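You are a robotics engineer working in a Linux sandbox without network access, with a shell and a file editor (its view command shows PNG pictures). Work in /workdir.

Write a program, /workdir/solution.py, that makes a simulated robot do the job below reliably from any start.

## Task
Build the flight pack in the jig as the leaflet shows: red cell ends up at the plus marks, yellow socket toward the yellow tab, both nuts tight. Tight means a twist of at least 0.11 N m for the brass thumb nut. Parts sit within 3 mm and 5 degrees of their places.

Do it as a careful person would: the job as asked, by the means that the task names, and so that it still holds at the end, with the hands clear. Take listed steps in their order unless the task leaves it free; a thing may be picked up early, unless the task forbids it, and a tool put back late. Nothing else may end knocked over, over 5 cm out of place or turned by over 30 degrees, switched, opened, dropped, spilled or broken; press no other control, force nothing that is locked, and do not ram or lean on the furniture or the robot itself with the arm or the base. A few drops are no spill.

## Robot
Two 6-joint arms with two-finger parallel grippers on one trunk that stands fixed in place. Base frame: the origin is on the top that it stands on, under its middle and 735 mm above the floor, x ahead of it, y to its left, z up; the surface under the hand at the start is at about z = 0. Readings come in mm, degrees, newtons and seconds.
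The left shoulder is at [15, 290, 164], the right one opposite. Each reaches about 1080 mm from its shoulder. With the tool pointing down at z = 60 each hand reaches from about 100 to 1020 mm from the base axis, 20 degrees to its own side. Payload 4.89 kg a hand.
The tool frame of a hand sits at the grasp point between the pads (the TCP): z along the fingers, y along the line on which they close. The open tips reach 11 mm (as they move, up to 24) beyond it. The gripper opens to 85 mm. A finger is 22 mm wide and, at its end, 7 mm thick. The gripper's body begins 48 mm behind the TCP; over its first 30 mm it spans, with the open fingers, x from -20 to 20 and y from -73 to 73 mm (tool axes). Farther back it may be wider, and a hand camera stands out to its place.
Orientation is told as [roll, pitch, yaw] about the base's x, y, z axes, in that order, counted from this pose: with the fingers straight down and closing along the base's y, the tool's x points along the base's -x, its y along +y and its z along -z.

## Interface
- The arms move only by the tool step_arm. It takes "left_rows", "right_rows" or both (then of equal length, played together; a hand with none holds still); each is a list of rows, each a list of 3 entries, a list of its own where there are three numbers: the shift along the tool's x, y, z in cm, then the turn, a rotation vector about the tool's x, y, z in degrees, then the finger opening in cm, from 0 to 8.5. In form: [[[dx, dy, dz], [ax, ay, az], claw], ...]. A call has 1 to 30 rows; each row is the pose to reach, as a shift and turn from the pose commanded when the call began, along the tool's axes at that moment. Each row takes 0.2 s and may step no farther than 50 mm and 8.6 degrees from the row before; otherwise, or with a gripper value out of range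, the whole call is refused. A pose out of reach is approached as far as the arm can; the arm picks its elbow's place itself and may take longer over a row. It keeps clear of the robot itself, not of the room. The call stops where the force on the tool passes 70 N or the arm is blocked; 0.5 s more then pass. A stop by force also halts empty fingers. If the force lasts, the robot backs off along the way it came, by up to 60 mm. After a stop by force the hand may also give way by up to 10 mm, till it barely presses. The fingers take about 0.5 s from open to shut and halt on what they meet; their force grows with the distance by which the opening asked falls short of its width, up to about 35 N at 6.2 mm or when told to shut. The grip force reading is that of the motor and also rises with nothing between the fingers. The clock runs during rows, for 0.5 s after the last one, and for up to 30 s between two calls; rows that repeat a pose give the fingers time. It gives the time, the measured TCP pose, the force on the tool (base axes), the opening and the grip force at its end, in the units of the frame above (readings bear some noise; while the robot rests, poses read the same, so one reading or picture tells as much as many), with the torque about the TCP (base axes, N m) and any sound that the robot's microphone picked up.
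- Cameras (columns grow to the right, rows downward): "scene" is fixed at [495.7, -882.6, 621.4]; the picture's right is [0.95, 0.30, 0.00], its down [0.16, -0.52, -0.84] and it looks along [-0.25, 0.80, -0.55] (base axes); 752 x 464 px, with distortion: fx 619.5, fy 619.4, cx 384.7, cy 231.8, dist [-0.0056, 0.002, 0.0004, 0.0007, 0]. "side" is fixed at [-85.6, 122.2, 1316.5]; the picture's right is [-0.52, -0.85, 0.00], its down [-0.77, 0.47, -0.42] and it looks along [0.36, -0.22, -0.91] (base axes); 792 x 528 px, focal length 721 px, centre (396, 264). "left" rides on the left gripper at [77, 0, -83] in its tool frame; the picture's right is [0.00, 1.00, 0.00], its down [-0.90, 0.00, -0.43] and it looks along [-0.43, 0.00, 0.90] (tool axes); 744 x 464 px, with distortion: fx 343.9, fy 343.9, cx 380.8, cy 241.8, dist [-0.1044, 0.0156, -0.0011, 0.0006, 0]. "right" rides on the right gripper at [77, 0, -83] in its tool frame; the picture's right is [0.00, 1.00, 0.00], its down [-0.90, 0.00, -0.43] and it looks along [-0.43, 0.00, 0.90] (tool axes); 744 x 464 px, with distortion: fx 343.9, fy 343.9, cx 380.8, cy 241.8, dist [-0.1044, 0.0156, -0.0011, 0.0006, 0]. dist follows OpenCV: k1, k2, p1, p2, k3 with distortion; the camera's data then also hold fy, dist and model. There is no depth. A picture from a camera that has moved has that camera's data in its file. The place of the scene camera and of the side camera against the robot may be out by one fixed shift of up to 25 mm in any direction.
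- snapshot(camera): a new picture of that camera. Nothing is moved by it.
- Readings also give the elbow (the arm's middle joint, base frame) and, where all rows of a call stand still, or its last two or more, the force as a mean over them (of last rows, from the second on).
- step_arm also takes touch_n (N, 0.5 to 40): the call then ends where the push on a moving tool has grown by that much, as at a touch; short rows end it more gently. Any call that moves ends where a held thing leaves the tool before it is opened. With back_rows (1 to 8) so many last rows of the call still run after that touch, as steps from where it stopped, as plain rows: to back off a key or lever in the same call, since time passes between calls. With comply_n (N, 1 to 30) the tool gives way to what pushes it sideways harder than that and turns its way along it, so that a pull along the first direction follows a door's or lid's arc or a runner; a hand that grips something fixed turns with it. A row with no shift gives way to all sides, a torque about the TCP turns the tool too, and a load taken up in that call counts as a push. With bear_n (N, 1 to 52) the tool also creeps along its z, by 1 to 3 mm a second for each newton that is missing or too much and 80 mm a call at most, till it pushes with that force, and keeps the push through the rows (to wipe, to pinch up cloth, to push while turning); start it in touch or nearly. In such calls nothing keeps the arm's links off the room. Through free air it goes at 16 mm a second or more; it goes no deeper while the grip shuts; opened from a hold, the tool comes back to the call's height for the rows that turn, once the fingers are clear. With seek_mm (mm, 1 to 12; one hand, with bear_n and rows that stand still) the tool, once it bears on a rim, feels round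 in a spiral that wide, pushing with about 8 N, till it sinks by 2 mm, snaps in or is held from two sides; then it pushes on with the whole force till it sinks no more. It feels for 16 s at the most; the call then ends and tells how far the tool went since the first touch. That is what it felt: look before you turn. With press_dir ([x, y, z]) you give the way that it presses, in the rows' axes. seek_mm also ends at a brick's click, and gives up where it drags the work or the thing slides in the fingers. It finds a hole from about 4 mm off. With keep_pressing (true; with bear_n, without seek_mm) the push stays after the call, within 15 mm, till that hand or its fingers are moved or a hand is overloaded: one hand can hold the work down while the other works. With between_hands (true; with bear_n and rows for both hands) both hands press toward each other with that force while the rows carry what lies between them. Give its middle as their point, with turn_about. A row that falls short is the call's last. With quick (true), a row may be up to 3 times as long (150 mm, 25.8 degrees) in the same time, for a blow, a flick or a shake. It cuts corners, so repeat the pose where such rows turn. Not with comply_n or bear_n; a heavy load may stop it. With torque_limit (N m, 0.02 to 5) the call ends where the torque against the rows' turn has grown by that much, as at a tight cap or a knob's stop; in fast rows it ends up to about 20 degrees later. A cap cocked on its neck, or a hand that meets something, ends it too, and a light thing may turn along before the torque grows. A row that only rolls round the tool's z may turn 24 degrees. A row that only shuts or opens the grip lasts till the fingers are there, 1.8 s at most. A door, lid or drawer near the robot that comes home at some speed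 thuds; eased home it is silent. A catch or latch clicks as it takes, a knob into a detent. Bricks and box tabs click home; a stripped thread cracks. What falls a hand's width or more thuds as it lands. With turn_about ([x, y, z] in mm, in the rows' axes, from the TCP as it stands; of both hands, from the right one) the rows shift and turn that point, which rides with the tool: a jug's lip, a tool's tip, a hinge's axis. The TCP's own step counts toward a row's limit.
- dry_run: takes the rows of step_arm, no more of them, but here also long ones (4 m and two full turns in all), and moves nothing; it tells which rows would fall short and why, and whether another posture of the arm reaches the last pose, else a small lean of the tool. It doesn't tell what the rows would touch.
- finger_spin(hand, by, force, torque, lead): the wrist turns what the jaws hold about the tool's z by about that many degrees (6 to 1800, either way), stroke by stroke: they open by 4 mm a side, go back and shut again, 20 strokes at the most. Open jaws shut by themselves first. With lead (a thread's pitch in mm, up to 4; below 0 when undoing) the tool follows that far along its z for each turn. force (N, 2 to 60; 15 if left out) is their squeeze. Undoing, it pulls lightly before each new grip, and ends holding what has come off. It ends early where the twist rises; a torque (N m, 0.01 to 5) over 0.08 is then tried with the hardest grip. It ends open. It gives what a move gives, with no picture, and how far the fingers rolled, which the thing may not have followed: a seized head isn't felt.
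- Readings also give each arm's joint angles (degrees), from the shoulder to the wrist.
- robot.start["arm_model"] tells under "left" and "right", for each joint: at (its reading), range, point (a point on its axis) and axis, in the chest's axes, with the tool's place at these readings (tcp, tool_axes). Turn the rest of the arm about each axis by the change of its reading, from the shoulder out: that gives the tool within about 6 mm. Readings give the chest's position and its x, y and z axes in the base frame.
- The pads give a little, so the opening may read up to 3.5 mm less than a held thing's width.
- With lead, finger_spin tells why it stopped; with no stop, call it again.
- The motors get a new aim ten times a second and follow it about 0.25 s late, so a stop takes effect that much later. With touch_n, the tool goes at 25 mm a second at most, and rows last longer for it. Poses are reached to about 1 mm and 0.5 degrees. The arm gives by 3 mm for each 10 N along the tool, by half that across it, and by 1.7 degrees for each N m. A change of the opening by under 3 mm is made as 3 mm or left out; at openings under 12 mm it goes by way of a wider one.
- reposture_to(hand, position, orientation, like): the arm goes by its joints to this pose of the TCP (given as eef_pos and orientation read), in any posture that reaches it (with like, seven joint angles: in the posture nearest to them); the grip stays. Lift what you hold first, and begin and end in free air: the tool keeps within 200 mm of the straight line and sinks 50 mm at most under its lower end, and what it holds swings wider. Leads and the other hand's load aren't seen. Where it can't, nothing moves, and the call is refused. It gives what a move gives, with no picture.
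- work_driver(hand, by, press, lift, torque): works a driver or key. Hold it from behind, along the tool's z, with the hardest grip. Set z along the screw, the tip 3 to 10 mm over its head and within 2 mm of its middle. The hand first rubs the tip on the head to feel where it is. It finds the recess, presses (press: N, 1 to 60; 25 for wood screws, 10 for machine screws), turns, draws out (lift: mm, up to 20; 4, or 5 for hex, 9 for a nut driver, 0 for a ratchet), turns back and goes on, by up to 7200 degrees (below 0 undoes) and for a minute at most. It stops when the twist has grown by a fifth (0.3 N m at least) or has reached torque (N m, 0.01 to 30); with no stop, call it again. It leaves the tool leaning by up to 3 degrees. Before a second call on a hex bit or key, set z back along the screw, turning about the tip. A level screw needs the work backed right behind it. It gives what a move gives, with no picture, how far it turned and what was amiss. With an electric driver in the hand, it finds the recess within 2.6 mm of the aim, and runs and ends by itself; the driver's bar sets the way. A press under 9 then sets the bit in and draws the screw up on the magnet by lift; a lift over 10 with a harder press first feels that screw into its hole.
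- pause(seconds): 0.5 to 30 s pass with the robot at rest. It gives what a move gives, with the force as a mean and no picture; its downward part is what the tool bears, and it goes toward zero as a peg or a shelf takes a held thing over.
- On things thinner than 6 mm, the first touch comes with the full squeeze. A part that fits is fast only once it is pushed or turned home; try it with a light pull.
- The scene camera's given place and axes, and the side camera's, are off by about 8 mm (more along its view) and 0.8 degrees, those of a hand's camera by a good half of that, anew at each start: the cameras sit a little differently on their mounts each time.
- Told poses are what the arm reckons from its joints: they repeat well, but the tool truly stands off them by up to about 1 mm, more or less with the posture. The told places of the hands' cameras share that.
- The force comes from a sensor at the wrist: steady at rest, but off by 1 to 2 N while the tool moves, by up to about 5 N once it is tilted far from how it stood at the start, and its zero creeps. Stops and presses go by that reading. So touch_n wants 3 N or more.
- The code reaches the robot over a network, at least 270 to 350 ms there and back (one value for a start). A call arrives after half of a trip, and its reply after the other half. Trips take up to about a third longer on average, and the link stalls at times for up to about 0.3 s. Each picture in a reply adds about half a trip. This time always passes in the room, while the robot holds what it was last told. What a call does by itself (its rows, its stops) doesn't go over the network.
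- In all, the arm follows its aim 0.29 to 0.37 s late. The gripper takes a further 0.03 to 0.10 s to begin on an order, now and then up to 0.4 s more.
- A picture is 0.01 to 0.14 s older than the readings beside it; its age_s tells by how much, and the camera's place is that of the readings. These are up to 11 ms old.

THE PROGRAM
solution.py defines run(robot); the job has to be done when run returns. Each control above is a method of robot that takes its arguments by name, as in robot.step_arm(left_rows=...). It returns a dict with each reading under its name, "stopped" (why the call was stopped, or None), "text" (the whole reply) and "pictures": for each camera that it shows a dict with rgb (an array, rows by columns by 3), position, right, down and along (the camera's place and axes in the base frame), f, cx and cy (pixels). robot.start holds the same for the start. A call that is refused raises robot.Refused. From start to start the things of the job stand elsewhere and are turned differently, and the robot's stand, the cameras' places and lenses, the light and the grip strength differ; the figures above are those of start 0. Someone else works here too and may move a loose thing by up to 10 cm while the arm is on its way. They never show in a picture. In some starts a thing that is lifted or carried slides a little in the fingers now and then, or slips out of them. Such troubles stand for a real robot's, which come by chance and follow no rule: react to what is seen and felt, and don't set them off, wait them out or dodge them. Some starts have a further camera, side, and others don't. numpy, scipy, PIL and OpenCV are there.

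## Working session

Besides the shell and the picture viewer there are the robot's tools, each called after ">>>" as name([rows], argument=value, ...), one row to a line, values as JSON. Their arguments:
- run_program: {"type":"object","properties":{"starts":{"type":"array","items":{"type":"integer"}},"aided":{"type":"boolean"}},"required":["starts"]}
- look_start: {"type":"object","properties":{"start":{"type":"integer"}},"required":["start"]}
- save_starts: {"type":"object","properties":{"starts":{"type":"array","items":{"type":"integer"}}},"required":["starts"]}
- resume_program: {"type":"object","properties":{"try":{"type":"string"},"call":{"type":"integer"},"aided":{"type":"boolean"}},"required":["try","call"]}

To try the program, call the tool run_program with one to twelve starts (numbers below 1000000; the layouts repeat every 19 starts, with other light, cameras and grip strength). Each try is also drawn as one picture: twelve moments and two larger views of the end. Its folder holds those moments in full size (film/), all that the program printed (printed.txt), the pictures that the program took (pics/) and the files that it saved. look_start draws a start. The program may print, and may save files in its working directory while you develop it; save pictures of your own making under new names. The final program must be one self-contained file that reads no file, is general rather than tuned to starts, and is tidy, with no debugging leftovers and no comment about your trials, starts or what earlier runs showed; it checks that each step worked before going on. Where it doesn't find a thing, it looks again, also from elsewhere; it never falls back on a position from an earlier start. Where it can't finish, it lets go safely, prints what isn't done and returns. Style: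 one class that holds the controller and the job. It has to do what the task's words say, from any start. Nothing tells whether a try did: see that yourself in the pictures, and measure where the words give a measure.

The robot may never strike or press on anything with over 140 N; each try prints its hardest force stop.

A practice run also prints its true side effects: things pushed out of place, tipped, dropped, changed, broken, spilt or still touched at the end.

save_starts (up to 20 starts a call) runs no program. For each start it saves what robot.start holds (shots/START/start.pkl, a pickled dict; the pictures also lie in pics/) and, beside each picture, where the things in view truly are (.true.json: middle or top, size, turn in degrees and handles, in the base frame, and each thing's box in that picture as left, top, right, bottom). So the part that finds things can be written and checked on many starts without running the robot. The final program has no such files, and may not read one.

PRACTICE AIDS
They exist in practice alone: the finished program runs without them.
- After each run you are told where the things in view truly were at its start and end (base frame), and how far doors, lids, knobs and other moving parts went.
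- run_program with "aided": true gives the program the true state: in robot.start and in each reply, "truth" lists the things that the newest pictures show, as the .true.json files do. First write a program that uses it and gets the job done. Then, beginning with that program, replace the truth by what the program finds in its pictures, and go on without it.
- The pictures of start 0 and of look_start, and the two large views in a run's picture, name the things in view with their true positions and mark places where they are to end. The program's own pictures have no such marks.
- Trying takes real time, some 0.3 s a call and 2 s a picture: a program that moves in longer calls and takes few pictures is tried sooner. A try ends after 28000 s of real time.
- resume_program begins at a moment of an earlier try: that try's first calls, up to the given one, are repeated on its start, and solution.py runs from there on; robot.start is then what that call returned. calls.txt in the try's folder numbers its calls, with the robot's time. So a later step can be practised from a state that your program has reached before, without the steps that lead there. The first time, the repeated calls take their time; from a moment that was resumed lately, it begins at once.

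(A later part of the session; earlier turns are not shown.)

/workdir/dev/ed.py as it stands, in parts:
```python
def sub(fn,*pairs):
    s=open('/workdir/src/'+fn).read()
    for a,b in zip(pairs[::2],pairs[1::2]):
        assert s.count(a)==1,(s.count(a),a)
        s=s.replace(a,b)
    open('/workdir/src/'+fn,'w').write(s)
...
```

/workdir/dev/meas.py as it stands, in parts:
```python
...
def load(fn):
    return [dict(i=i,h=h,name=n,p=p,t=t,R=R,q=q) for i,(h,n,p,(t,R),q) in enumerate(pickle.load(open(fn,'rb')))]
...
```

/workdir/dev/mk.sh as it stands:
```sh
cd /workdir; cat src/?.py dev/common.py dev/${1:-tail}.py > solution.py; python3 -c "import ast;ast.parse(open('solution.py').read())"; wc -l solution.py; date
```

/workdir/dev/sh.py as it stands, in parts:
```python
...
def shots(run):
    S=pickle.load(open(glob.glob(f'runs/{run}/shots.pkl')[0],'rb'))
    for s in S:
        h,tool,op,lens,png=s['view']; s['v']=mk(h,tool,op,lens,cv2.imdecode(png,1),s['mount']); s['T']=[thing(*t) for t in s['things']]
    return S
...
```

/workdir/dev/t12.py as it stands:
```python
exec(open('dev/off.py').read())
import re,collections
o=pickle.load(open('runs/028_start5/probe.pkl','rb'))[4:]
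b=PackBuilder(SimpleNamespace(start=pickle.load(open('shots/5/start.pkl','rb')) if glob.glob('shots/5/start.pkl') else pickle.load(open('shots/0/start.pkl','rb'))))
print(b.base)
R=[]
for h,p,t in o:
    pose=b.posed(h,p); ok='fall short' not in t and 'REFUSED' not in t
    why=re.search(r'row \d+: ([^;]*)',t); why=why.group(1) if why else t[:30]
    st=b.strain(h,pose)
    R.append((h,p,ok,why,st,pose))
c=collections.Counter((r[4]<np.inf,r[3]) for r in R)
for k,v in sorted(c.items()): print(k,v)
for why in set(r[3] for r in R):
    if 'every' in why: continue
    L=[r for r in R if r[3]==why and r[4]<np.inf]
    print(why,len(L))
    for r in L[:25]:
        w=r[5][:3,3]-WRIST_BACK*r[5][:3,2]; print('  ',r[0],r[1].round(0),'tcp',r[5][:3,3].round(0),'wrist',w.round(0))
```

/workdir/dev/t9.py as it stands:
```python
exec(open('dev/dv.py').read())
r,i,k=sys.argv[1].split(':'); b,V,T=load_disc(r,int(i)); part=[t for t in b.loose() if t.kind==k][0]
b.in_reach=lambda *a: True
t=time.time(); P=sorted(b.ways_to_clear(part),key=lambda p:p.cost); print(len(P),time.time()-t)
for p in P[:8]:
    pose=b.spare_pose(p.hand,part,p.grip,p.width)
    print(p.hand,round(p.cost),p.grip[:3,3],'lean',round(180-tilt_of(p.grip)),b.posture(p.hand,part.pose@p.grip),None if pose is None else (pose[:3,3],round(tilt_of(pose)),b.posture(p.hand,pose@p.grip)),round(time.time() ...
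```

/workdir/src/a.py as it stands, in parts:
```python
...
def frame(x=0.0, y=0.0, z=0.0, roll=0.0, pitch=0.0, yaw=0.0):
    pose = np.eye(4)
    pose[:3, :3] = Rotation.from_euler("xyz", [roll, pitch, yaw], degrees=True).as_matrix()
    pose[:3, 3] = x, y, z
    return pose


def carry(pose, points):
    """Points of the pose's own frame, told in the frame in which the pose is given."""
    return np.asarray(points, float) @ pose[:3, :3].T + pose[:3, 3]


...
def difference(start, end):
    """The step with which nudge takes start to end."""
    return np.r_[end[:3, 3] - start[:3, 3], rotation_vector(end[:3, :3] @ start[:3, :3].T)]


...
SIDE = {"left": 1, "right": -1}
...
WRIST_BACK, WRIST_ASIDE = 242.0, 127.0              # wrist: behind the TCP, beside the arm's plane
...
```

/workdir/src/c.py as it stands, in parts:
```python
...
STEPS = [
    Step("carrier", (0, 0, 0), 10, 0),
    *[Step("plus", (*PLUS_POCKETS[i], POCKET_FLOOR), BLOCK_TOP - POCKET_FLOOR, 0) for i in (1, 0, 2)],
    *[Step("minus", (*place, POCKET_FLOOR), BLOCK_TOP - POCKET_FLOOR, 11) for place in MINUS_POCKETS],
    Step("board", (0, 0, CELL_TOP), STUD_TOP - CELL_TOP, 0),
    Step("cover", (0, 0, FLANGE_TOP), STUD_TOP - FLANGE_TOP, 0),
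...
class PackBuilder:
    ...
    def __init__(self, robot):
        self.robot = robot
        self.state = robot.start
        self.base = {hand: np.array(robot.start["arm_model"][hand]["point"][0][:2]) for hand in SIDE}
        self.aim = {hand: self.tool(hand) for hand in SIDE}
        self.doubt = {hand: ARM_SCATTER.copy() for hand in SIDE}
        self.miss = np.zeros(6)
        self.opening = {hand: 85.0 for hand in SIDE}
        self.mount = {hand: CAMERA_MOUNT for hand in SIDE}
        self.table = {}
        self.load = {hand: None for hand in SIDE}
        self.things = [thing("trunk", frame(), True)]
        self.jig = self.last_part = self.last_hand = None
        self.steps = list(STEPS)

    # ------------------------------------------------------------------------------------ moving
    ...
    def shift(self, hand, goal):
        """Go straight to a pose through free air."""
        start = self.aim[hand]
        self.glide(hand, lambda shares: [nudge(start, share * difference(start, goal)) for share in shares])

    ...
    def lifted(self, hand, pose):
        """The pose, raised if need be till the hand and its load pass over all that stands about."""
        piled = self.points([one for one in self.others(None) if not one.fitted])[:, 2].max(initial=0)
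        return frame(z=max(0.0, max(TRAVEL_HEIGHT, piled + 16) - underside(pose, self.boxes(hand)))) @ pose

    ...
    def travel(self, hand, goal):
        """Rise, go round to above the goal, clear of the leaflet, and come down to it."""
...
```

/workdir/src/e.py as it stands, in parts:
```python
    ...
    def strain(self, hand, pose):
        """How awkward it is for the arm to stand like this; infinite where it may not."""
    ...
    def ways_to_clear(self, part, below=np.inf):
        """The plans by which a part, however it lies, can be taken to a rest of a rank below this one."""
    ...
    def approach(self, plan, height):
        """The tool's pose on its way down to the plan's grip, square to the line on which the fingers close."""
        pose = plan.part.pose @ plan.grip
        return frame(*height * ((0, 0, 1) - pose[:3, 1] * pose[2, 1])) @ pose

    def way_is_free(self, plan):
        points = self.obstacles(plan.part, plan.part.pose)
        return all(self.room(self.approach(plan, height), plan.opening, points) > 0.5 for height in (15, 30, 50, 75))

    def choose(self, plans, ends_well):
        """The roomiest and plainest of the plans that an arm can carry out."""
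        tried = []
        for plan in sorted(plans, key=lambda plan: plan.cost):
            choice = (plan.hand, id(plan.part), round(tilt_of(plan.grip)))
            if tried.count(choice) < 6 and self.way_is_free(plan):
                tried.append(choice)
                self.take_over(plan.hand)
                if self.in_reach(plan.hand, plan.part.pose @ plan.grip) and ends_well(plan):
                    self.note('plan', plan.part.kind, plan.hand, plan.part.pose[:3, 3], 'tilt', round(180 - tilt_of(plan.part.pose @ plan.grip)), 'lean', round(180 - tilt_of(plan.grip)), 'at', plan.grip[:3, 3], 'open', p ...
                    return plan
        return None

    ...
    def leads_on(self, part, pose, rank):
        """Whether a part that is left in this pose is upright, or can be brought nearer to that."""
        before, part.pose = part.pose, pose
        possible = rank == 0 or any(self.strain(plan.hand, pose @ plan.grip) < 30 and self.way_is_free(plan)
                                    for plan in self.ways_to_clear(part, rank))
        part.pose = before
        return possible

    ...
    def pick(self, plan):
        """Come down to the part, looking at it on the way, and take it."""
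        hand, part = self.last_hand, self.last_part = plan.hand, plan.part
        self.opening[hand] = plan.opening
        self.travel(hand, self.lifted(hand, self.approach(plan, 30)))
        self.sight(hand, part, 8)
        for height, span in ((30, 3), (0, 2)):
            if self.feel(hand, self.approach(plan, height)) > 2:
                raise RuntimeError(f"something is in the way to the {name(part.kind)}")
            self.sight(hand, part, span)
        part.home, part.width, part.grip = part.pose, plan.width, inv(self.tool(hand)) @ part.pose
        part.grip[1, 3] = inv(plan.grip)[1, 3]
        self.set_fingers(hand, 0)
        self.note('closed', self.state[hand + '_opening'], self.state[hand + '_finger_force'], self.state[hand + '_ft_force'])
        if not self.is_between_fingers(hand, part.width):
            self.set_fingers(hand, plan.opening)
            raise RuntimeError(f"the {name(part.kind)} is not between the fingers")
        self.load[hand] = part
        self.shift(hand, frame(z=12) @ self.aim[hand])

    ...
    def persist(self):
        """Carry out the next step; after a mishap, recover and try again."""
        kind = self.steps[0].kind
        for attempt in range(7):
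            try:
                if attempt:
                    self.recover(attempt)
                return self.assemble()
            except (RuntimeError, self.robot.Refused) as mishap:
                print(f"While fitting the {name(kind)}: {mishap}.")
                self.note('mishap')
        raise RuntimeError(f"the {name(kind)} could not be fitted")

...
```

```bash
cd /workdir && cat dev/lg.sh; sh dev/lg.sh 027_5 "plan|aside|MISHAP|DROP|discovered" 330; sh dev/lg.sh 027_9 "plan|aside|MISHAP|DROP|discovered" 330;  sh dev/lg.sh 027_6 "plan|aside|MISHAP|DROP|sight" 200 | tail -30
```

```text
# usage: lg.sh 015_1 [pattern to keep]
grep -vE " (score|identify|red) " runs/$(echo $1|sed s/_/_start/)/log.txt | sed 's/the force on the tool changed by as much as was asked.*tool got/TOUCH/; s/stopped in row \([0-9]*\) ([a-z]* hand)/row \1/' | grep -E "${2:-.}" | cut -c1-${3:-200}
51 98s discovered 0 carrier(128,-184,-167) cover(282,-183,-89) board(433,-153,-17) plus(254,445,-48) plus(478,361,-145) plus(360,359,-57) minus(235,248,-7) minus(295,250,-160) minus(233,300,-17) nut(195,107,4) nut(315,61,-58)
54 133s plan carrier right [ 128.41 -183.63    0.  ] tilt 0 lean 0 at [ 0.   0.  34.3] open 65.0 cost 22.61 1
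64 159s DROP carrier [349.3  21.8 160.3]
65 161s MISHAP RuntimeError: the carrier has slipped out of the fingers ['persist', 'assemble', 'insert', 'insert', 'travel', 'glide', 'play', 'play']
101 232s discovered 1 carrier(240,9,-122,z29,tilt100) cover(282,-183,-89) board(433,-153,-17) plus(255,445,-87) plus(360,359,-105) plus(478,361,-123) minus(235,247,35) minus(295,249,-177) minus(233,299,-174) nut(195,107,-37) nut(315,61,-78)
758 269s plan nut left [195.17 107.08  -0.  ] tilt 0 lean 0 at [ 0.    0.   25.01] open 33.0 cost 17.52 1
767 532s aside [240.   139.96   0.  ] 0.0 tool tilt 0.0
1430 556s plan nut left [315.1   60.71   0.  ] tilt 0 lean 0 at [ 0.    0.   39.01] open 33.0 cost 33.39 1
1439 826s aside [399.96 220.     0.  ] 0.0 tool tilt 0.0
2100 848s MISHAP RuntimeError: no hand has room to take the carrier to its seat ['persist', 'assemble', 'fetch']
2133 1149s discovered 2 carrier(240,9,-122,z29,tilt100) cover(282,-183,-89) board(433,-153,-17) plus(360,359,-103) minus(233,299,78) plus(254,445,-68) plus(478,361,-110) minus(235,248,46) minus(294,249,108) nut(242,139,-45) nut(401,220,-77)
2790 1186s plan nut left [241.61 139.15  -0.  ] tilt 0 lean 0 at [ 0.    0.   29.01] open 33.0 cost 8.51 1
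2799 1457s aside [239.97 139.99   0.  ] 0.0 tool tilt 0.1
3460 1479s MISHAP RuntimeError: no hand has room to take the carrier to its seat ['persist', 'assemble', 'fetch']
3493 1786s discovered 3 carrier(240,10,-122,z29,tilt100) cover(282,-183,-89) board(433,-153,-17) plus(360,359,-103) plus(479,361,-143) minus(235,247,-92) plus(254,446,-140) minus(294,249,158) minus(233,300,5) nut(241,140,-155) nut(401,220,-122)
4150 1824s plan nut left [240.69 139.55  -0.  ] tilt 0 lean 0 at [ 0.    0.   29.01] open 33.0 cost 8.34 1
4159 2097s aside [240.   140.04   0.  ] 0.0 tool tilt 0.1
4820 2119s MISHAP RuntimeError: no hand has room to take the carrier to its seat ['persist', 'assemble', 'fetch']
4853 2436s discovered 4 carrier(240,10,-122,z29,tilt100) cover(282,-183,-89) board(434,-153,-17) plus(254,446,-121) minus(235,248,12) plus(360,359,-148) plus(479,361,-140) minus(233,300,-17) minus(295,249,153) nut(241,139,-79) nut(400,219,-120)
5510 2474s plan nut left [241.1  139.47  -0.  ] tilt 0 lean 0 at [ 0.    0.   29.01] open 33.0 cost 8.57 1
5519 2754s aside [239.96 140.     0.  ] 0.0 tool tilt 0.22
6180 2776s MISHAP RuntimeError: no hand has room to take the carrier to its seat ['persist', 'assemble', 'fetch']
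6213 3086s discovered 5 carrier(240,10,-121,z29,tilt100) cover(282,-183,-89) board(433,-153,-17) plus(478,361,-121) plus(255,445,-88) minus(234,247,-17) minus(233,300,3) plus(361,359,-145) minus(294,249,144) nut(241,139,-52) nut(400,220,-98)
6870 3124s plan nut left [241.03 139.35  -0.  ] tilt 0 lean 0 at [ 0.    0.   29.01] open 33.0 cost 8.56 1
6879 3396s aside [239.96 140.     0.  ] 0.0 tool tilt 0.22
7540 3418s MISHAP RuntimeError: no hand has room to take the carrier to its seat ['persist', 'assemble', 'fetch']
7573 3732s discovered 6 carrier(240,10,-122,z29,tilt100) cover(282,-183,-89) board(434,-153,-17) plus(479,361,-125) plus(360,359,-152) plus(255,445,-93) minus(235,248,-38) minus(233,300,-1) minus(295,249,159) nut(241,140,-61) nut(400,220,-96)
8230 3770s plan nut left [241.29 139.61  -0.  ] tilt 0 lean 0 at [ 0.    0.   29.01] open 33.0 cost 8.39 1
8239 4042s aside [239.96 140.     0.  ] 0.0 tool tilt 0.2
8900 4062s MISHAP RuntimeError: no hand has room to take the carrier to its seat ['persist', 'assemble', 'fetch']
51 99s discovered 0 carrier(214,-90,126) cover(433,-355,-33) board(382,-198,139) minus(164,225,170) plus(222,271,5) plus(282,345,-119) plus(301,221,-139) minus(181,148,97) minus(134,183,-70) nut(146,11,-88) nut(215,67,77)
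54 135s plan carrier right [213.7  -90.17   0.  ] tilt 0 lean 0 at [ 0.   0.  34.3] open 65.0 cost 23.27 1
64 164s DROP carrier [327.5  -0.3 160.3]
65 166s MISHAP RuntimeError: the carrier has slipped out of the fingers ['persist', 'assemble', 'insert', 'insert', 'travel', 'glide', 'play', 'play']
97 228s discovered 1 carrier(413,-0,-73,z29,tilt100) cover(434,-355,-33) board(382,-198,139) minus(181,148,157) minus(164,225,-162) plus(222,271,-117) plus(302,221,-111) plus(282,345,-170) minus(133,184,-8) nut(216,67,-55) nut(146,11,-62)
720 269s MISHAP RuntimeError: no hand has room to take the carrier to its seat ['persist', 'assemble', 'fetch']
754 577s discovered 2 carrier(413,-0,-73,z29,tilt100) cover(433,-355,-33) board(382,-199,139) minus(181,148,120) plus(302,221,-93) minus(133,184,-163) plus(222,271,-81) minus(164,225,-158) plus(282,345,-132) nut(216,67,-38) nut(147,11,-151)
1377 617s MISHAP RuntimeError: no hand has room to take the carrier to its seat ['persist', 'assemble', 'fetch']
1411 929s discovered 3 carrier(413,-0,-73,z29,tilt100) cover(433,-355,-33) board(382,-199,139) minus(181,149,98) minus(164,226,172) plus(222,271,33) plus(282,345,-117) plus(302,221,-124) minus(134,183,125) nut(146,11,-51) nut(216,67,-36)
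2034 970s MISHAP RuntimeError: no hand has room to take the carrier to its seat ['persist', 'assemble', 'fetch']
2068 1282s discovered 4 carrier(413,-0,-73,z29,tilt100) cover(433,-355,-33) board(382,-199,139) plus(302,221,-101) plus(222,271,-75) minus(165,226,-159) plus(282,345,-114) minus(133,184,179) minus(181,149,131) nut(216,67,-61) nut(146,11,-81)
2691 1322s MISHAP RuntimeError: no hand has room to take the carrier to its seat ['persist', 'assemble', 'fetch']
2725 1639s discovered 5 carrier(413,-0,-73,z29,tilt100) cover(433,-356,-33) board(382,-198,139) minus(165,226,-138) minus(181,148,112) plus(223,271,31) plus(302,221,-105) plus(282,346,-150) minus(133,184,82) nut(146,11,80) nut(216,67,-54)
3348 1678s MISHAP RuntimeError: no hand has room to take the carrier to its seat ['persist', 'assemble', 'fetch']
3382 1992s discovered 6 carrier(413,-0,-73,z29,tilt100) cover(433,-355,-33) board(382,-198,139) minus(181,148,142) minus(165,225,-149) minus(134,184,-180) plus(302,221,-104) plus(222,271,-118) plus(282,345,-142) nut(216,67,-41) nut(146,11,-101)
4005 2032s MISHAP RuntimeError: no hand has room to take the carrier to its seat ['persist', 'assemble', 'fetch']
680 1691s plan minus left [518.74  47.09  10.71] tilt 15 lean 90 at [-7.92  2.12 35.  ] open 85 cost 171.44 1
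682 1698s sight minus #89 0.63 [ 0.16  0.76  0.    0.    0.   -0.93]
684 1705s sight minus #90 0.37 [ 0.51 -0.79 -0.    0.   -0.    0.07]
686 1709s sight minus #91 0.27 [ 0.44 -0.14 -0.   -0.    0.    0.03]
686 1709s MISHAP RuntimeError: the red-down cell is not where it was seen ['persist', 'assemble', 'fetch', 'clear', 'pick', 'sight']
723 1811s plan minus left [518.71  47.23  10.71] tilt 15 lean 90 at [-7.92  2.12 35.  ] open 85 cost 171.88 1
725 1818s sight minus #92 0.61 [ 0.5   0.43  0.    0.   -0.   -0.57]
727 1825s sight minus #93 0.4 [ 0.39 -0.56 -0.    0.   -0.    0.1 ]
729 1829s sight minus #94 0.29 [ 0.11  0.11 -0.   -0.    0.    0.02]
729 1829s MISHAP RuntimeError: the red-down cell is not where it was seen ['persist', 'assemble', 'fetch', 'clear', 'pick', 'sight']
766 1931s plan minus left [518.59  47.55  10.71] tilt 15 lean 90 at [-7.92  2.12 35.  ] open 85 cost 171.64 1
768 1938s sight minus #95 0.58 [ 0.48  0.14  0.    0.   -0.   -0.59]
770 1946s sight minus #96 0.38 [ 0.6  -0.43 -0.   -0.    0.    0.05]
772 1949s sight minus #97 0.26 [ 0.23 -0.09 -0.   -0.    0.   -0.01]
772 1949s MISHAP RuntimeError: the red-down cell is not where it was seen ['persist', 'assemble', 'fetch', 'clear', 'pick', 'sight']
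809 2054s plan minus left [518.61  47.73  10.71] tilt 15 lean 90 at [-7.92  2.12 35.  ] open 85 cost 171.71 1
811 2061s sight minus #98 0.6 [ 0.57  0.37  0.    0.    0.   -0.41]
813 2068s sight minus #99 0.38 [ 0.13 -0.75 -0.    0.    0.    0.12]
815 2072s sight minus #100 0.24 [ 0.46 -0.43 -0.   -0.    0.    0.  ]
815 2072s MISHAP RuntimeError: the red-down cell is not where it was seen ['persist', 'assemble', 'fetch', 'clear', 'pick', 'sight']
852 2175s plan minus left [518.69  47.39  10.71] tilt 15 lean 90 at [-7.92  2.12 35.  ] open 85 cost 171.56 1
854 2182s sight minus #101 0.58 [ 0.21  0.61  0.    0.   -0.   -0.69]
856 2189s sight minus #102 0.35 [ 0.69 -0.62 -0.   -0.    0.   -0.02]
858 2193s sight minus #103 0.26 [-0.03 -0.31 -0.   -0.    0.   -0.05]
858 2193s MISHAP RuntimeError: the red-down cell is not where it was seen ['persist', 'assemble', 'fetch', 'clear', 'pick', 'sight']
895 2297s plan minus left [518.69  47.52  10.71] tilt 15 lean 90 at [-7.92  2.12 35.  ] open 85 cost 171.82 1
897 2304s sight minus #104 0.6 [ 0.08  0.47  0.    0.   -0.   -0.48]
899 2311s sight minus #105 0.38 [ 0.78 -0.76 -0.    0.    0.    0.08]
901 2315s sight minus #106 0.24 [ 0.08 -0.19 -0.    0.    0.    0.  ]
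901 2315s MISHAP RuntimeError: the red-down cell is not where it was seen ['persist', 'assemble', 'fetch', 'clear', 'pick', 'sight']
```

```bash
cd /workdir && cat dev/sh.py && python3 dev/sh.py 027_start6 89 90 91 2>&1 | tail -3; python3 - <<'E'
import pickle,numpy as np
np.set_printoptions(precision=1,suppress=True,linewidth=200)
S=pickle.load(open('/workdir/runs/027_start6/shots.pkl','rb'))
s=S[91]
for k,p,f in s['things']:
    if k in('leaflet','jig'): print(k,p)
print(s['view'][1]@s['mount'], s['view'][1])
print([ (t['name'],t.get('centre'),t.get('size'),t.get('yaw')) for t in s['truth'] if 'leaf' in t['name']] if s['truth'] else None)
E
```

```text
exec(open('dev/off.py').read())
def shots(run):
    S=pickle.load(open(glob.glob(f'runs/{run}/shots.pkl')[0],'rb'))
    for s in S:
        h,tool,op,lens,png=s['view']; s['v']=mk(h,tool,op,lens,cv2.imdecode(png,1),s['mount']); s['T']=[thing(*t) for t in s['things']]
    return S
def true_of(s):
    c=carry(s['pose'],MID.get(s['kind'],(0,0,0))); T=[x for x in s.get('truth') or [] if NAME.get(s['kind'],'?') in x['name']]
    if not T: return c,None
    x=min(T,key=lambda x:norm(x['centre']-c)); return c,(x['centre'],x['yaw'],x['tilt'])
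if __name__=='__main__' and len(sys.argv)>2 and sys.argv[0].endswith('sh.py'):
    S=shots(sys.argv[1].replace('_','_start')); ims=[]
    for i in sys.argv[2:]:
        whole=i.endswith('w'); i=int(i.strip('w')); s=S[i]
        im=overlay(s['v'],[(s['kind'],s['pose'])],0,None if whole else (440,400)); cv2.putText(im,f"{i} {s['tag']} {s['share']:.2f}",(5,16),0,.55,(0,255,255),2); ims.append(im); print(i,s['tag'],s['kind'],*true_of(s))
    mont(ims,min(2 if whole else 4,len(ims)),'v/a.png')
    S=pickle.load(open(glob.glob(f'runs/{run}/shots.pkl')[0],'rb'))
                       ~~~~~~~~~~~~~~~~~~~~~~~~~~~~~~~~~~^^^
IndexError: list index out of range
jig [[ -0.    1.   -0.  379.5]
 [ -1.   -0.   -0.  -49.9]
 [ -0.    0.    1.    0. ]
 [  0.    0.    0.    1. ]]
leaflet [[   1.    -0.3    0.   571.6]
 [   0.3    1.    -0.  -190.7]
 [  -0.     0.     1.     0. ]
 [   0.     0.     0.     1. ]]
[[ -1.   -0.2  -0.  564.3]
 [ -0.2   1.    0.2   5.1]
 [ -0.    0.2  -1.  115.7]
 [  0.    0.    0.    1. ]] [[  0.2  -1.    0.1 553.5]
 [ -0.9  -0.2  -0.3  56.5]
 [  0.3  -0.   -1.   18.8]
 [  0.    0.    0.    1. ]]
[('leaflet', [660.0, -158.0, 133.0], [420.0, 193.0, 265.0], -75.0)]
```

```bash
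cd /workdir && python3 dev/sh.py 027_6 89w 90w 91w 2>&1 | tail -3
```

```text
89 sight minus [553.1   55.28  10.71] ([553.0, 55.0, 11.0], 103.0, 90)
90 sight minus [553.6   54.53  10.71] ([553.0, 55.0, 11.0], 103.0, 90)
91 sight minus [554.03  54.41  10.71] ([553.0, 55.0, 11.0], 103.0, 90)
```

View /workdir/v/a.png

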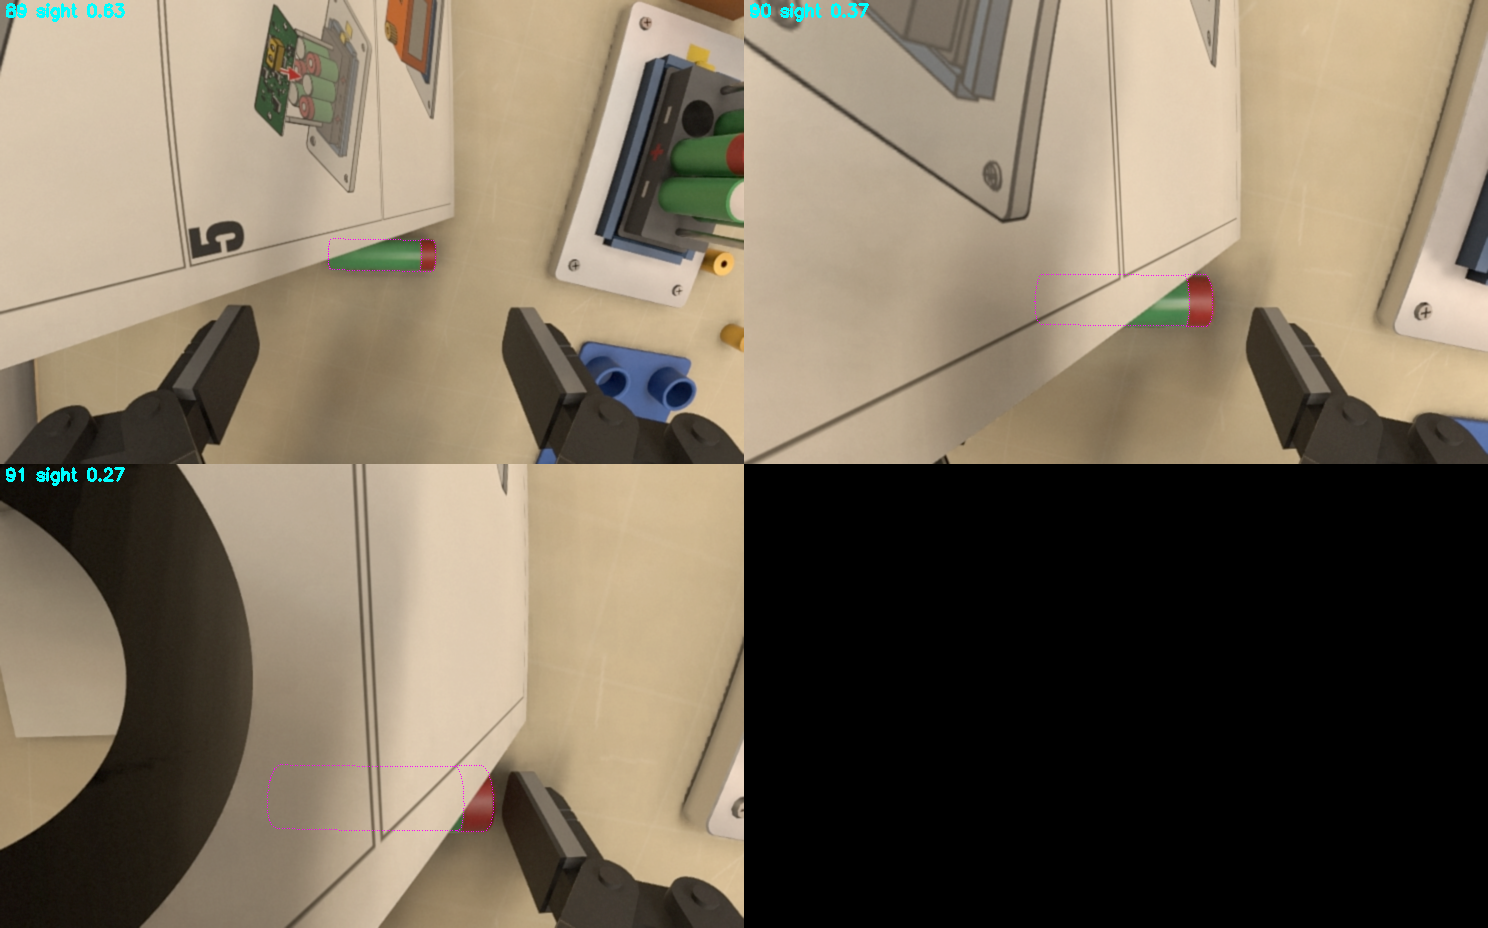

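```bash
cd /workdir && cat >> dev/t12.py <<'E'
print('-----')
L=[r for r in R if r[4]<np.inf and r[5][0,3]>110]
ok=np.array([r[2] for r in L]); W=np.array([r[5][:3,3]-WRIST_BACK*r[5][:3,2] for r in L]); S=np.array([SIDE[r[0]] for r in L])
print(len(L),ok.mean())
import matplotlib; matplotlib.use('Agg'); import matplotlib.pyplot as P
P.figure(figsize=(8,8)); P.scatter(W[ok,1]*S[ok],W[ok,0],c='g',s=8); P.scatter(W[~ok,1]*S[~ok],W[~ok,0],c='r',s=14); P.axis('equal'); P.grid(); P.savefig('v/a.png',dpi=90)
E
python3 dev/t12.py | sed -n '/-----/,$p'
```

```text
-----
964 0.8578838174273858Traceback (most recent call last):
  File "/workdir/dev/t12.py", line 24, in <module>
    import matplotlib; matplotlib.use('Agg'); import matplotlib.pyplot as P
    ^^^^^^^^^^^^^^^^^
ModuleNotFoundError: No module named 'matplotlib'
```

```bash
cd /workdir && sed -i '$d' dev/t12.py && cat >> dev/t12.py <<'E'
for x0 in range(-40,400,30):
    print(x0,' '.join(f"{(~ok[m]).sum():2d}/{m.sum():<3d}" for y0 in range(-500,400,100) for m in [(W[:,0]>=x0)&(W[:,0]<x0+30)&(W[:,1]*S>=y0)&(W[:,1]*S<y0+100)]))
E
python3 dev/t12.py | sed -n '/-----/,$p'
```

```text
-----
964 0.8578838174273858Traceback (most recent call last):
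  File "/workdir/dev/t12.py", line 24, in <module>
    import matplotlib; matplotlib.use('Agg'); import matplotlib.pyplot as P
    ^^^^^^^^^^^^^^^^^
ModuleNotFoundError: No module named 'matplotlib'
```

```bash
cd /workdir && sed -i '/matplotlib/d;/P.figure/d' dev/t12.py && python3 dev/t12.py | sed -n '/-----/,$p'
```

```text
-----
964 0.8578838174273858
-40  0/0    0/0    0/0    0/0    1/1    1/1    3/4    1/1    0/0  
-10  0/0    0/0    0/0    1/2    0/0    1/3    1/4    2/2    0/0  
20  0/0    3/3    3/3    0/2    0/0    1/2    2/5    0/0    0/0  
50  1/1    2/2    2/2    1/2    1/4    0/4    2/4    2/2    0/0  
80  3/3    7/7    0/0    1/3    1/7    0/6    4/5    1/1    0/0  
110  0/0    2/2    2/2    0/1    0/3    0/4    4/4    2/2    0/0  
140  1/1    4/4    9/9    1/3    0/2    0/7    2/7    5/5    0/0  
170  0/0    4/4    3/3    0/3    0/5    0/5    2/4    3/3    0/0  
200  0/0    4/5    4/5    0/3    0/10   0/6    1/10  11/12   0/0  
230  0/0    4/5    0/2    0/0    0/4    0/8    0/9    5/8    0/0  
260  0/1    1/5    3/4    0/5    0/8    0/7    0/10   0/6    0/0  
290  0/0    4/9    1/5    1/9    0/8    0/4    0/7    2/13   0/0  
320  0/1    0/4    2/6    2/5    0/9    0/9    0/5    0/11   0/0  
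350  0/0    0/1    0/3    0/9    0/7    0/11   0/6    0/9    0/0  
380  0/0    0/6    0/9    0/4    0/5    0/11   0/11   0/8    0/0  
```

```bash
cd /workdir && python3 - <<'E'
exec(open('dev/ed.py').read())
sub('e.py','''        before, part.pose = part.pose, pose
        possible = rank == 0 or any(self.strain(plan.hand, pose @ plan.grip) < 30 and self.way_is_free(plan)
                                    for plan in self.ways_to_clear(part, rank))
''','''        def is_handy(plan):
            wrist = carry(pose @ plan.grip, (0, 0, -WRIST_BACK))[:2]
            return all(norm(wrist - base) > 330 for base in self.base.values()) and self.way_is_free(plan)

        before, part.pose = part.pose, pose
        possible = rank == 0 or any(map(is_handy, self.ways_to_clear(part, rank)))
''')
sub('e.py','''        """The roomiest and plainest of the plans that an arm can carry out."""
        tried = []
        for plan in sorted(plans, key=lambda plan: plan.cost):
''','''        """The roomiest and plainest of the plans that an arm can carry out; those like failed ones come last."""
        def cost(plan):
            return plan.cost + 30 * sum(norm(difference(failed, plan.part.pose @ plan.grip)) < 45
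                                        for failed in self.failed_picks)

        tried = []
        for plan in sorted(plans, key=cost):
''')
sub('e.py','''        self.opening[hand] = plan.opening
        self.travel(hand, self.lifted(hand, self.approach(plan, 30)))
''','''        self.failed_picks.append(part.pose @ plan.grip)
        self.opening[hand] = plan.opening
        self.travel(hand, self.lifted(hand, self.approach(plan, 30)))
''')
sub('e.py','''        self.load[hand] = part
        self.shift(hand, frame(z=12)''','''        self.failed_picks.pop()
        self.load[hand] = part
        self.shift(hand, frame(z=12)''')
sub('e.py','for attempt in range(7):','for attempt in range(12):')
sub('c.py','''        self.steps = list(STEPS)
''','''        self.failed_picks = []
        self.steps = list(STEPS)
''')
E
cat dev/dv.py; python3 dev/t9.py 027_9:1:carrier; python3 dev/t9.py 027_5:1:carrier
```

```text
exec(open('dev/off.py').read())
def load_disc(run,i):
    d=pickle.load(open(f'runs/{run.replace("_","_start")}/disc.pkl','rb'))[i]
    b=PackBuilder(SimpleNamespace(start=pickle.load(open('shots/0/start.pkl','rb'))))
    b.mount=d['mount']; b.table=d['table']; b.things=[thing(*t) for t in d['things']]; b.jig=[t for t in b.things if t.kind=='jig'][0]
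    b.steps=b.steps[sum(t.fitted and t.kind in HOLDS for t in b.things):]
    V=[mk(h,t,o,l,cv2.imdecode(p,1),b.mount[h]) for h,t,o,l,p in d['views']]
    return b,V,d['truth']
if __name__=='__main__' and sys.argv[0].endswith('dv.py'):
    b,V,T=load_disc(sys.argv[1],int(sys.argv[2]))
    ims=[cv2.resize(overlay(v,[(t.kind,t.pose) for t in b.things if t.kind!='trunk']),None,fx=.8,fy=.8,interpolation=cv2.INTER_AREA) for v in V[-9:]]
    mont(ims,3,'v/a.png')
132 0.9394466876983643
right 162 [ 43.6 -15.3  47.9] lean 105 [ 31.16 550.95  35.75  -4.84  -1.24 -14.33] (array([424.74, 312.69,  28.99]), 100, array([ 50.97, 819.99,  35.75,  -4.67,  -1.79, -20.9 ])) 1
left 162 [-43.6 -15.3  47.9] lean 105 [-31.12 522.02  35.75  -3.36   3.71  47.79] (array([424.74, 312.69,  28.99]), 100, array([ 11.43, 371.94,  35.75,  -4.74,   1.59,  18.5 ])) 1
right 162 [-43.6 -15.3  47.9] lean 105 [ 39.64 596.52  35.75  -4.61  -1.94 -22.78] (array([430.44, 306.04,  28.99]), 100, array([ 57.19, 847.08,  35.75,  -4.99,   0.24,   2.8 ])) 1
left 163 [ 43.6 -15.3  47.9] lean 105 [-36.9  600.4   35.75  -2.97   4.03  53.57] (array([423.13, 321.3 ,  28.99]), 100, array([ -2.22, 416.9 ,  35.75,  -5.  ,   0.19,   2.21])) 1
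left 163 [-43.6 -15.3  47.9] lean 105 [ -31.12  522.02   35.75   -3.36    3.71 -132.21] (array([432.69, 335.26,  28.99]), 100, array([  5.34, 433.8 ,  35.75,  -2.09,  -4.54, 114.74])) 1
left 164 [ 43.6 -15.3  47.9] lean 105 [ -36.9   600.4    35.75   -2.97    4.03 -126.43] (array([432.69, 335.26,  28.99]), 100, array([ -0.72, 373.21,  35.75,  -2.56,  -4.3 , 120.82])) 2
right 164 [ 43.6 -15.3  47.9] lean 105 [ 31.16 550.95  35.75  -4.84  -1.24 165.67] (array([423.13, 321.3 ,  28.99]), 100, array([ 51.55, 800.22,  35.75,  -3.11,  -3.91, 128.56])) 2
right 164 [-43.6 -15.3  47.9] lean 105 [ 39.64 596.52  35.75  -4.61  -1.94 157.22] (array([447.31, 304.74,  28.99]), 100, array([  56.15,  801.29,   35.75,   -2.21,    4.49, -116.24])) 2
128 0.9376420974731445
right 99 [-43.6   13.72  59.92] lean 60 [ 75.6  580.67  32.1   14.   -37.86  67.89] (array([200.67, -18.88,   0.  ]), 0, array([ 27.37, 483.43,  59.92,  43.04,  46.83, 142.01])) 1
right 100 [-43.6   13.72  59.92] lean 60 [  75.6   580.67   32.1    14.    -37.86 -112.11] (array([198.88, -19.33,   0.  ]), 0, array([ 59.7 , 651.57,  59.92,  60.  ,  -0.26,   0.15])) 1
right 104 [-43.6   13.72  59.92] lean 60 [ 75.6  580.67  32.1   14.   -37.86  67.89] (array([200.67, -18.88,   0.  ]), 0, array([ 27.37, 483.43,  59.92,  43.04,  46.83, 142.01])) 1
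right 105 [-43.6   13.72  59.92] lean 60 [  75.6   580.67   32.1    14.    -37.86 -112.11] (array([198.88, -19.33,   0.  ]), 0, array([ 59.7 , 651.57,  59.92,  60.  ,  -0.26,   0.15])) 1
right 109 [-43.6   18.05  62.42] lean 60 [ 75.91 582.28  35.93  14.23 -37.79  67.51] (array([200.67, -18.88,   0.  ]), 0, array([ 26.92, 484.74,  62.42,  43.39,  46.53, 142.49])) 1
right 110 [-43.6   18.05  62.42] lean 60 [  75.91  582.28   35.93   14.23  -37.79 -112.49] (array([198.88, -19.33,   0.  ]), 0, array([ 59.7 , 655.82,  62.42,  60.  ,  -0.26,   0.15])) 1
right 114 [-43.6   18.05  62.42] lean 60 [ 75.91 582.28  35.93  14.23 -37.79  67.51] (array([200.67, -18.88,   0.  ]), 0, array([ 26.92, 484.74,  62.42,  43.39,  46.53, 142.49])) 1
right 115 [-43.6   18.05  62.42] lean 60 [  75.91  582.28   35.93   14.23  -37.79 -112.49] (array([198.88, -19.33,   0.  ]), 0, array([ 59.7 , 655.82,  62.42,  60.  ,  -0.26,   0.15])) 1
```

```bash
cd /workdir && sh dev/mk.sh chaos
```

```text
1639 solution.py
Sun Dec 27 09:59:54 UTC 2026
```

>>> run_program(starts=[5,9,6], aided=true)

```text
start 5: the program ran to its end; ended at 1666 s after 655 calls; force stops 0; side effects: none; picture: runs/029_start5/film.png
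truly, at the start (base frame, mm): black cell carrier middle [123.0, -185.0, 49.0], turned -167.0 degrees; green contact board middle [433.0, -153.0, 8.0], turned -17.0 degrees; orange pack cover middle [282.0, -183.0, 38.0], turned -89.0 degrees; green lithium cell middle [254.0, 445.0, 35.0], turned -128.0 degrees; green lithium cell middle [233.0, 299.0, 40.0], turned -38.0 degrees; green lithium cell middle [478.0, 361.0, 35.0], turned 130.0 degrees; green lithium cell middle [235.0, 247.0, 40.0], turned 62.0 degrees; green lithium cell middle [360.0, 359.0, 35.0], turned -48.0 degrees; green lithium cell middle [295.0, 249.0, 40.0], turned 162.0 degrees; brass thumb nut middle [195.0, 107.0, 9.0], turned -155.0 degrees; brass thumb nut middle [315.0, 61.0, 9.0], turned -136.0 degrees; leaflet middle [650.0, 4.0, 133.0], turned -79.0 degrees; blue cell stand middle [263.0, 300.0, 12.0], turned -88.0 degrees
truly, at the end (base frame, mm): black cell carrier middle [380.0, 44.0, 61.0], turned -90.0 degrees; green contact board middle [509.0, 27.0, 8.0], turned -89.0 degrees; orange pack cover middle [282.0, -183.0, 38.0], turned -89.0 degrees; green lithium cell middle [368.0, 27.0, 52.0], turned -69.0 degrees; green lithium cell middle [391.0, 27.0, 52.0], turned 45.0 degrees; green lithium cell middle [368.0, 73.0, 52.0], turned 47.0 degrees; green lithium cell middle [369.0, 50.0, 52.0], turned 35.0 degrees; green lithium cell middle [392.0, 50.0, 52.0], turned -107.0 degrees; green lithium cell middle [392.0, 73.0, 52.0], turned 146.0 degrees; brass thumb nut middle [195.0, 107.0, 9.0], turned -155.0 degrees; brass thumb nut middle [315.0, 61.0, 9.0], turned -136.0 degrees
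While fitting the carrier: the carrier has slipped out of the fingers.
While fitting the board: the board has slipped out of the fingers.
While fitting the board: no hand has room to take the board to its seat.
While fitting the board: no hand has room to take the board to its seat.
While fitting the board: no hand has room to take the board to its seat.
While fitting the board: no hand has room to take the board to its seat.
While fitting the board: no hand has room to take the board to its seat.
While fitting the board: no hand has room to take the board to its seat.
While fitting the board: no hand has room to take the board to its seat.
While fitting the board: no hand has room to take the board to its seat.
While fitting the board: no hand has room to take the board to its seat.
While fitting the board: no hand has room to take the board to its seat.
While fitting the board: no hand has room to take the board to its seat.
Stopped because the board could not be fitted. Not fitted: board, cover, nut, nut.

start 9: the program ran to its end; ended at 2194 s after 785 calls; force stops 0; side effects: none; picture: runs/029_start9/film.png
truly, at the start (base frame, mm): black cell carrier middle [211.0, -86.0, 49.0], turned 125.0 degrees; green contact board middle [382.0, -198.0, 8.0], turned 139.0 degrees; orange pack cover middle [434.0, -356.0, 38.0], turned -33.0 degrees; green lithium cell middle [223.0, 271.0, 40.0], turned 111.0 degrees; green lithium cell middle [164.0, 226.0, 40.0], turned -77.0 degrees; green lithium cell middle [302.0, 221.0, 35.0], turned -76.0 degrees; green lithium cell middle [133.0, 184.0, 40.0], turned 23.0 degrees; green lithium cell middle [282.0, 345.0, 35.0], turned -5.0 degrees; green lithium cell middle [181.0, 148.0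, 40.0], turned 123.0 degrees; brass thumb nut middle [146.0, 11.0, 9.0], turned 113.0 degrees; brass thumb nut middle [216.0, 67.0, 9.0], turned -166.0 degrees; leaflet middle [639.0, 6.0, 133.0], turned -89.0 degrees
truly, at the end (base frame, mm): black cell carrier middle [330.0, -5.0, 61.0], turned -91.0 degrees; green contact board middle [330.0, 0.0, 95.0], turned -91.0 degrees; orange pack cover middle [330.0, 0.0, 61.0], turned -91.0 degrees; green lithium cell middle [319.0, 23.0, 52.0], turned 33.0 degrees; green lithium cell middle [318.0, 0.0, 52.0], turned -163.0 degrees; green lithium cell middle [341.0, 0.0, 52.0], turned -107.0 degrees; green lithium cell middle [342.0, 23.0, 52.0], turned 16.0 degrees; green lithium cell middle [318.0, -23.0, 52.0], turned 24.0 degrees; green lithium cell middle [342.0, -23.0, 52.0], turned 146.0 degrees; brass thumb nut middle [330.0, -43.0, 108.0], turned 86.0 degrees; brass thumb nut middle [330.0, 44.0, 108.0], turned -179.0 degrees
While fitting the carrier: the carrier has slipped out of the fingers.
While fitting the red-up cell: the red-up cell has slipped out of the fingers.
While fitting the red-down cell: the red-down cell has slipped out of the fingers.
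While fitting the board: the board has slipped out of the fingers.
While fitting the cover: the cover has slipped out of the fingers.
The pack is built and both nuts are tight.

start 6: the program ran to its end; ended at 1902 s after 711 calls; force stops 0; side effects: none; picture: runs/029_start6/film.png
truly, at the start (base frame, mm): black cell carrier middle [105.0, -144.0, 49.0], turned 103.0 degrees; green contact board middle [271.0, -176.0, 8.0], turned 15.0 degrees; orange pack cover middle [376.0, -217.0, 38.0], turned 91.0 degrees; green lithium cell middle [178.0, 165.0, 35.0], turned 165.0 degrees; green lithium cell middle [306.0, 160.0, 40.0], turned -39.0 degrees; green lithium cell middle [502.0, 142.0, 35.0], turned 54.0 degrees; green lithium cell middle [308.0, 108.0, 40.0], turned 61.0 degrees; green lithium cell middle [542.0, 239.0, 35.0], turned -27.0 degrees; green lithium cell middle [368.0, 109.0, 40.0], turned 161.0 degrees; brass thumb nut middle [261.0, 57.0, 9.0], turned 155.0 degrees; brass thumb nut middle [302.0, 6.0, 9.0], turned -111.0 degrees; leaflet middle [660.0, -158.0, 133.0], turned -75.0 degrees; blue cell stand middle [336.0, 161.0, 12.0], turned -89.0 degrees
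truly, at the end (base frame, mm): black cell carrier middle [380.0, -56.0, 61.0], turned -90.0 degrees; green contact board middle [271.0, -176.0, 8.0], turned 15.0 degrees; orange pack cover middle [376.0, -217.0, 38.0], turned 91.0 degrees; green lithium cell middle [392.0, -51.0, 52.0], turned 164.0 degrees; green lithium cell middle [306.0, 160.0, 40.0], turned -39.0 degrees; green lithium cell middle [52.0, -22.0, 10.0], turned 162.0 degrees; green lithium cell middle [308.0, 108.0, 40.0], turned 61.0 degrees; green lithium cell middle [369.0, -27.0, 52.0], turned -90.0 degrees; green lithium cell middle [368.0, 109.0, 40.0], turned 161.0 degrees; brass thumb nut middle [261.0, 57.0, 9.0], turned 155.0 degrees; brass thumb nut middle [302.0, 6.0, 9.0], turned -111.0 degrees
While fitting the carrier: the carrier has slipped out of the fingers.
While fitting the red-up cell: the red-up cell has slipped out of the fingers.
While fitting the red-up cell: the red-up cell has slipped out of the fingers.
While fitting the red-up cell: the red-up cell has slipped out of the fingers.
While fitting the red-up cell: the left hand was stopped: stopped in row 1 (left hand): the held thing left the tool; the commanded pose is now the measured one.
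While fitting the red-up cell: the red-up cell has slipped out of the fingers.
While fitting the red-up cell: no hand has room to take the red-up cell to its seat.
While fitting the red-up cell: no hand has room to take the red-up cell to its seat.
While fitting the red-up cell: no hand has room to take the red-up cell to its seat.
While fitting the red-up cell: no hand has room to take the red-up cell to its seat.
While fitting the red-up cell: no hand has room to take the red-up cell to its seat.
While fitting the red-up cell: no hand has room to take the red-up cell to its seat.
While fitting the red-up cell: no hand has room to take the red-up cell to its seat.
While fitting the red-up cell: no hand has room to take the red-up cell to its seat.
While fitting the red-up cell: no hand has room to take the red-up cell to its seat.
While fitting the red-up cell: no hand has room to take the red-up cell to its seat.
While fitting the red-up cell: no hand has room to take the red-up cell to its seat.
Stopped because the red-up cell could not be fitted. Not fitted: red-up cell, red-down cell, red-down cell, red-down cell, board, cover, nut, nut.
```

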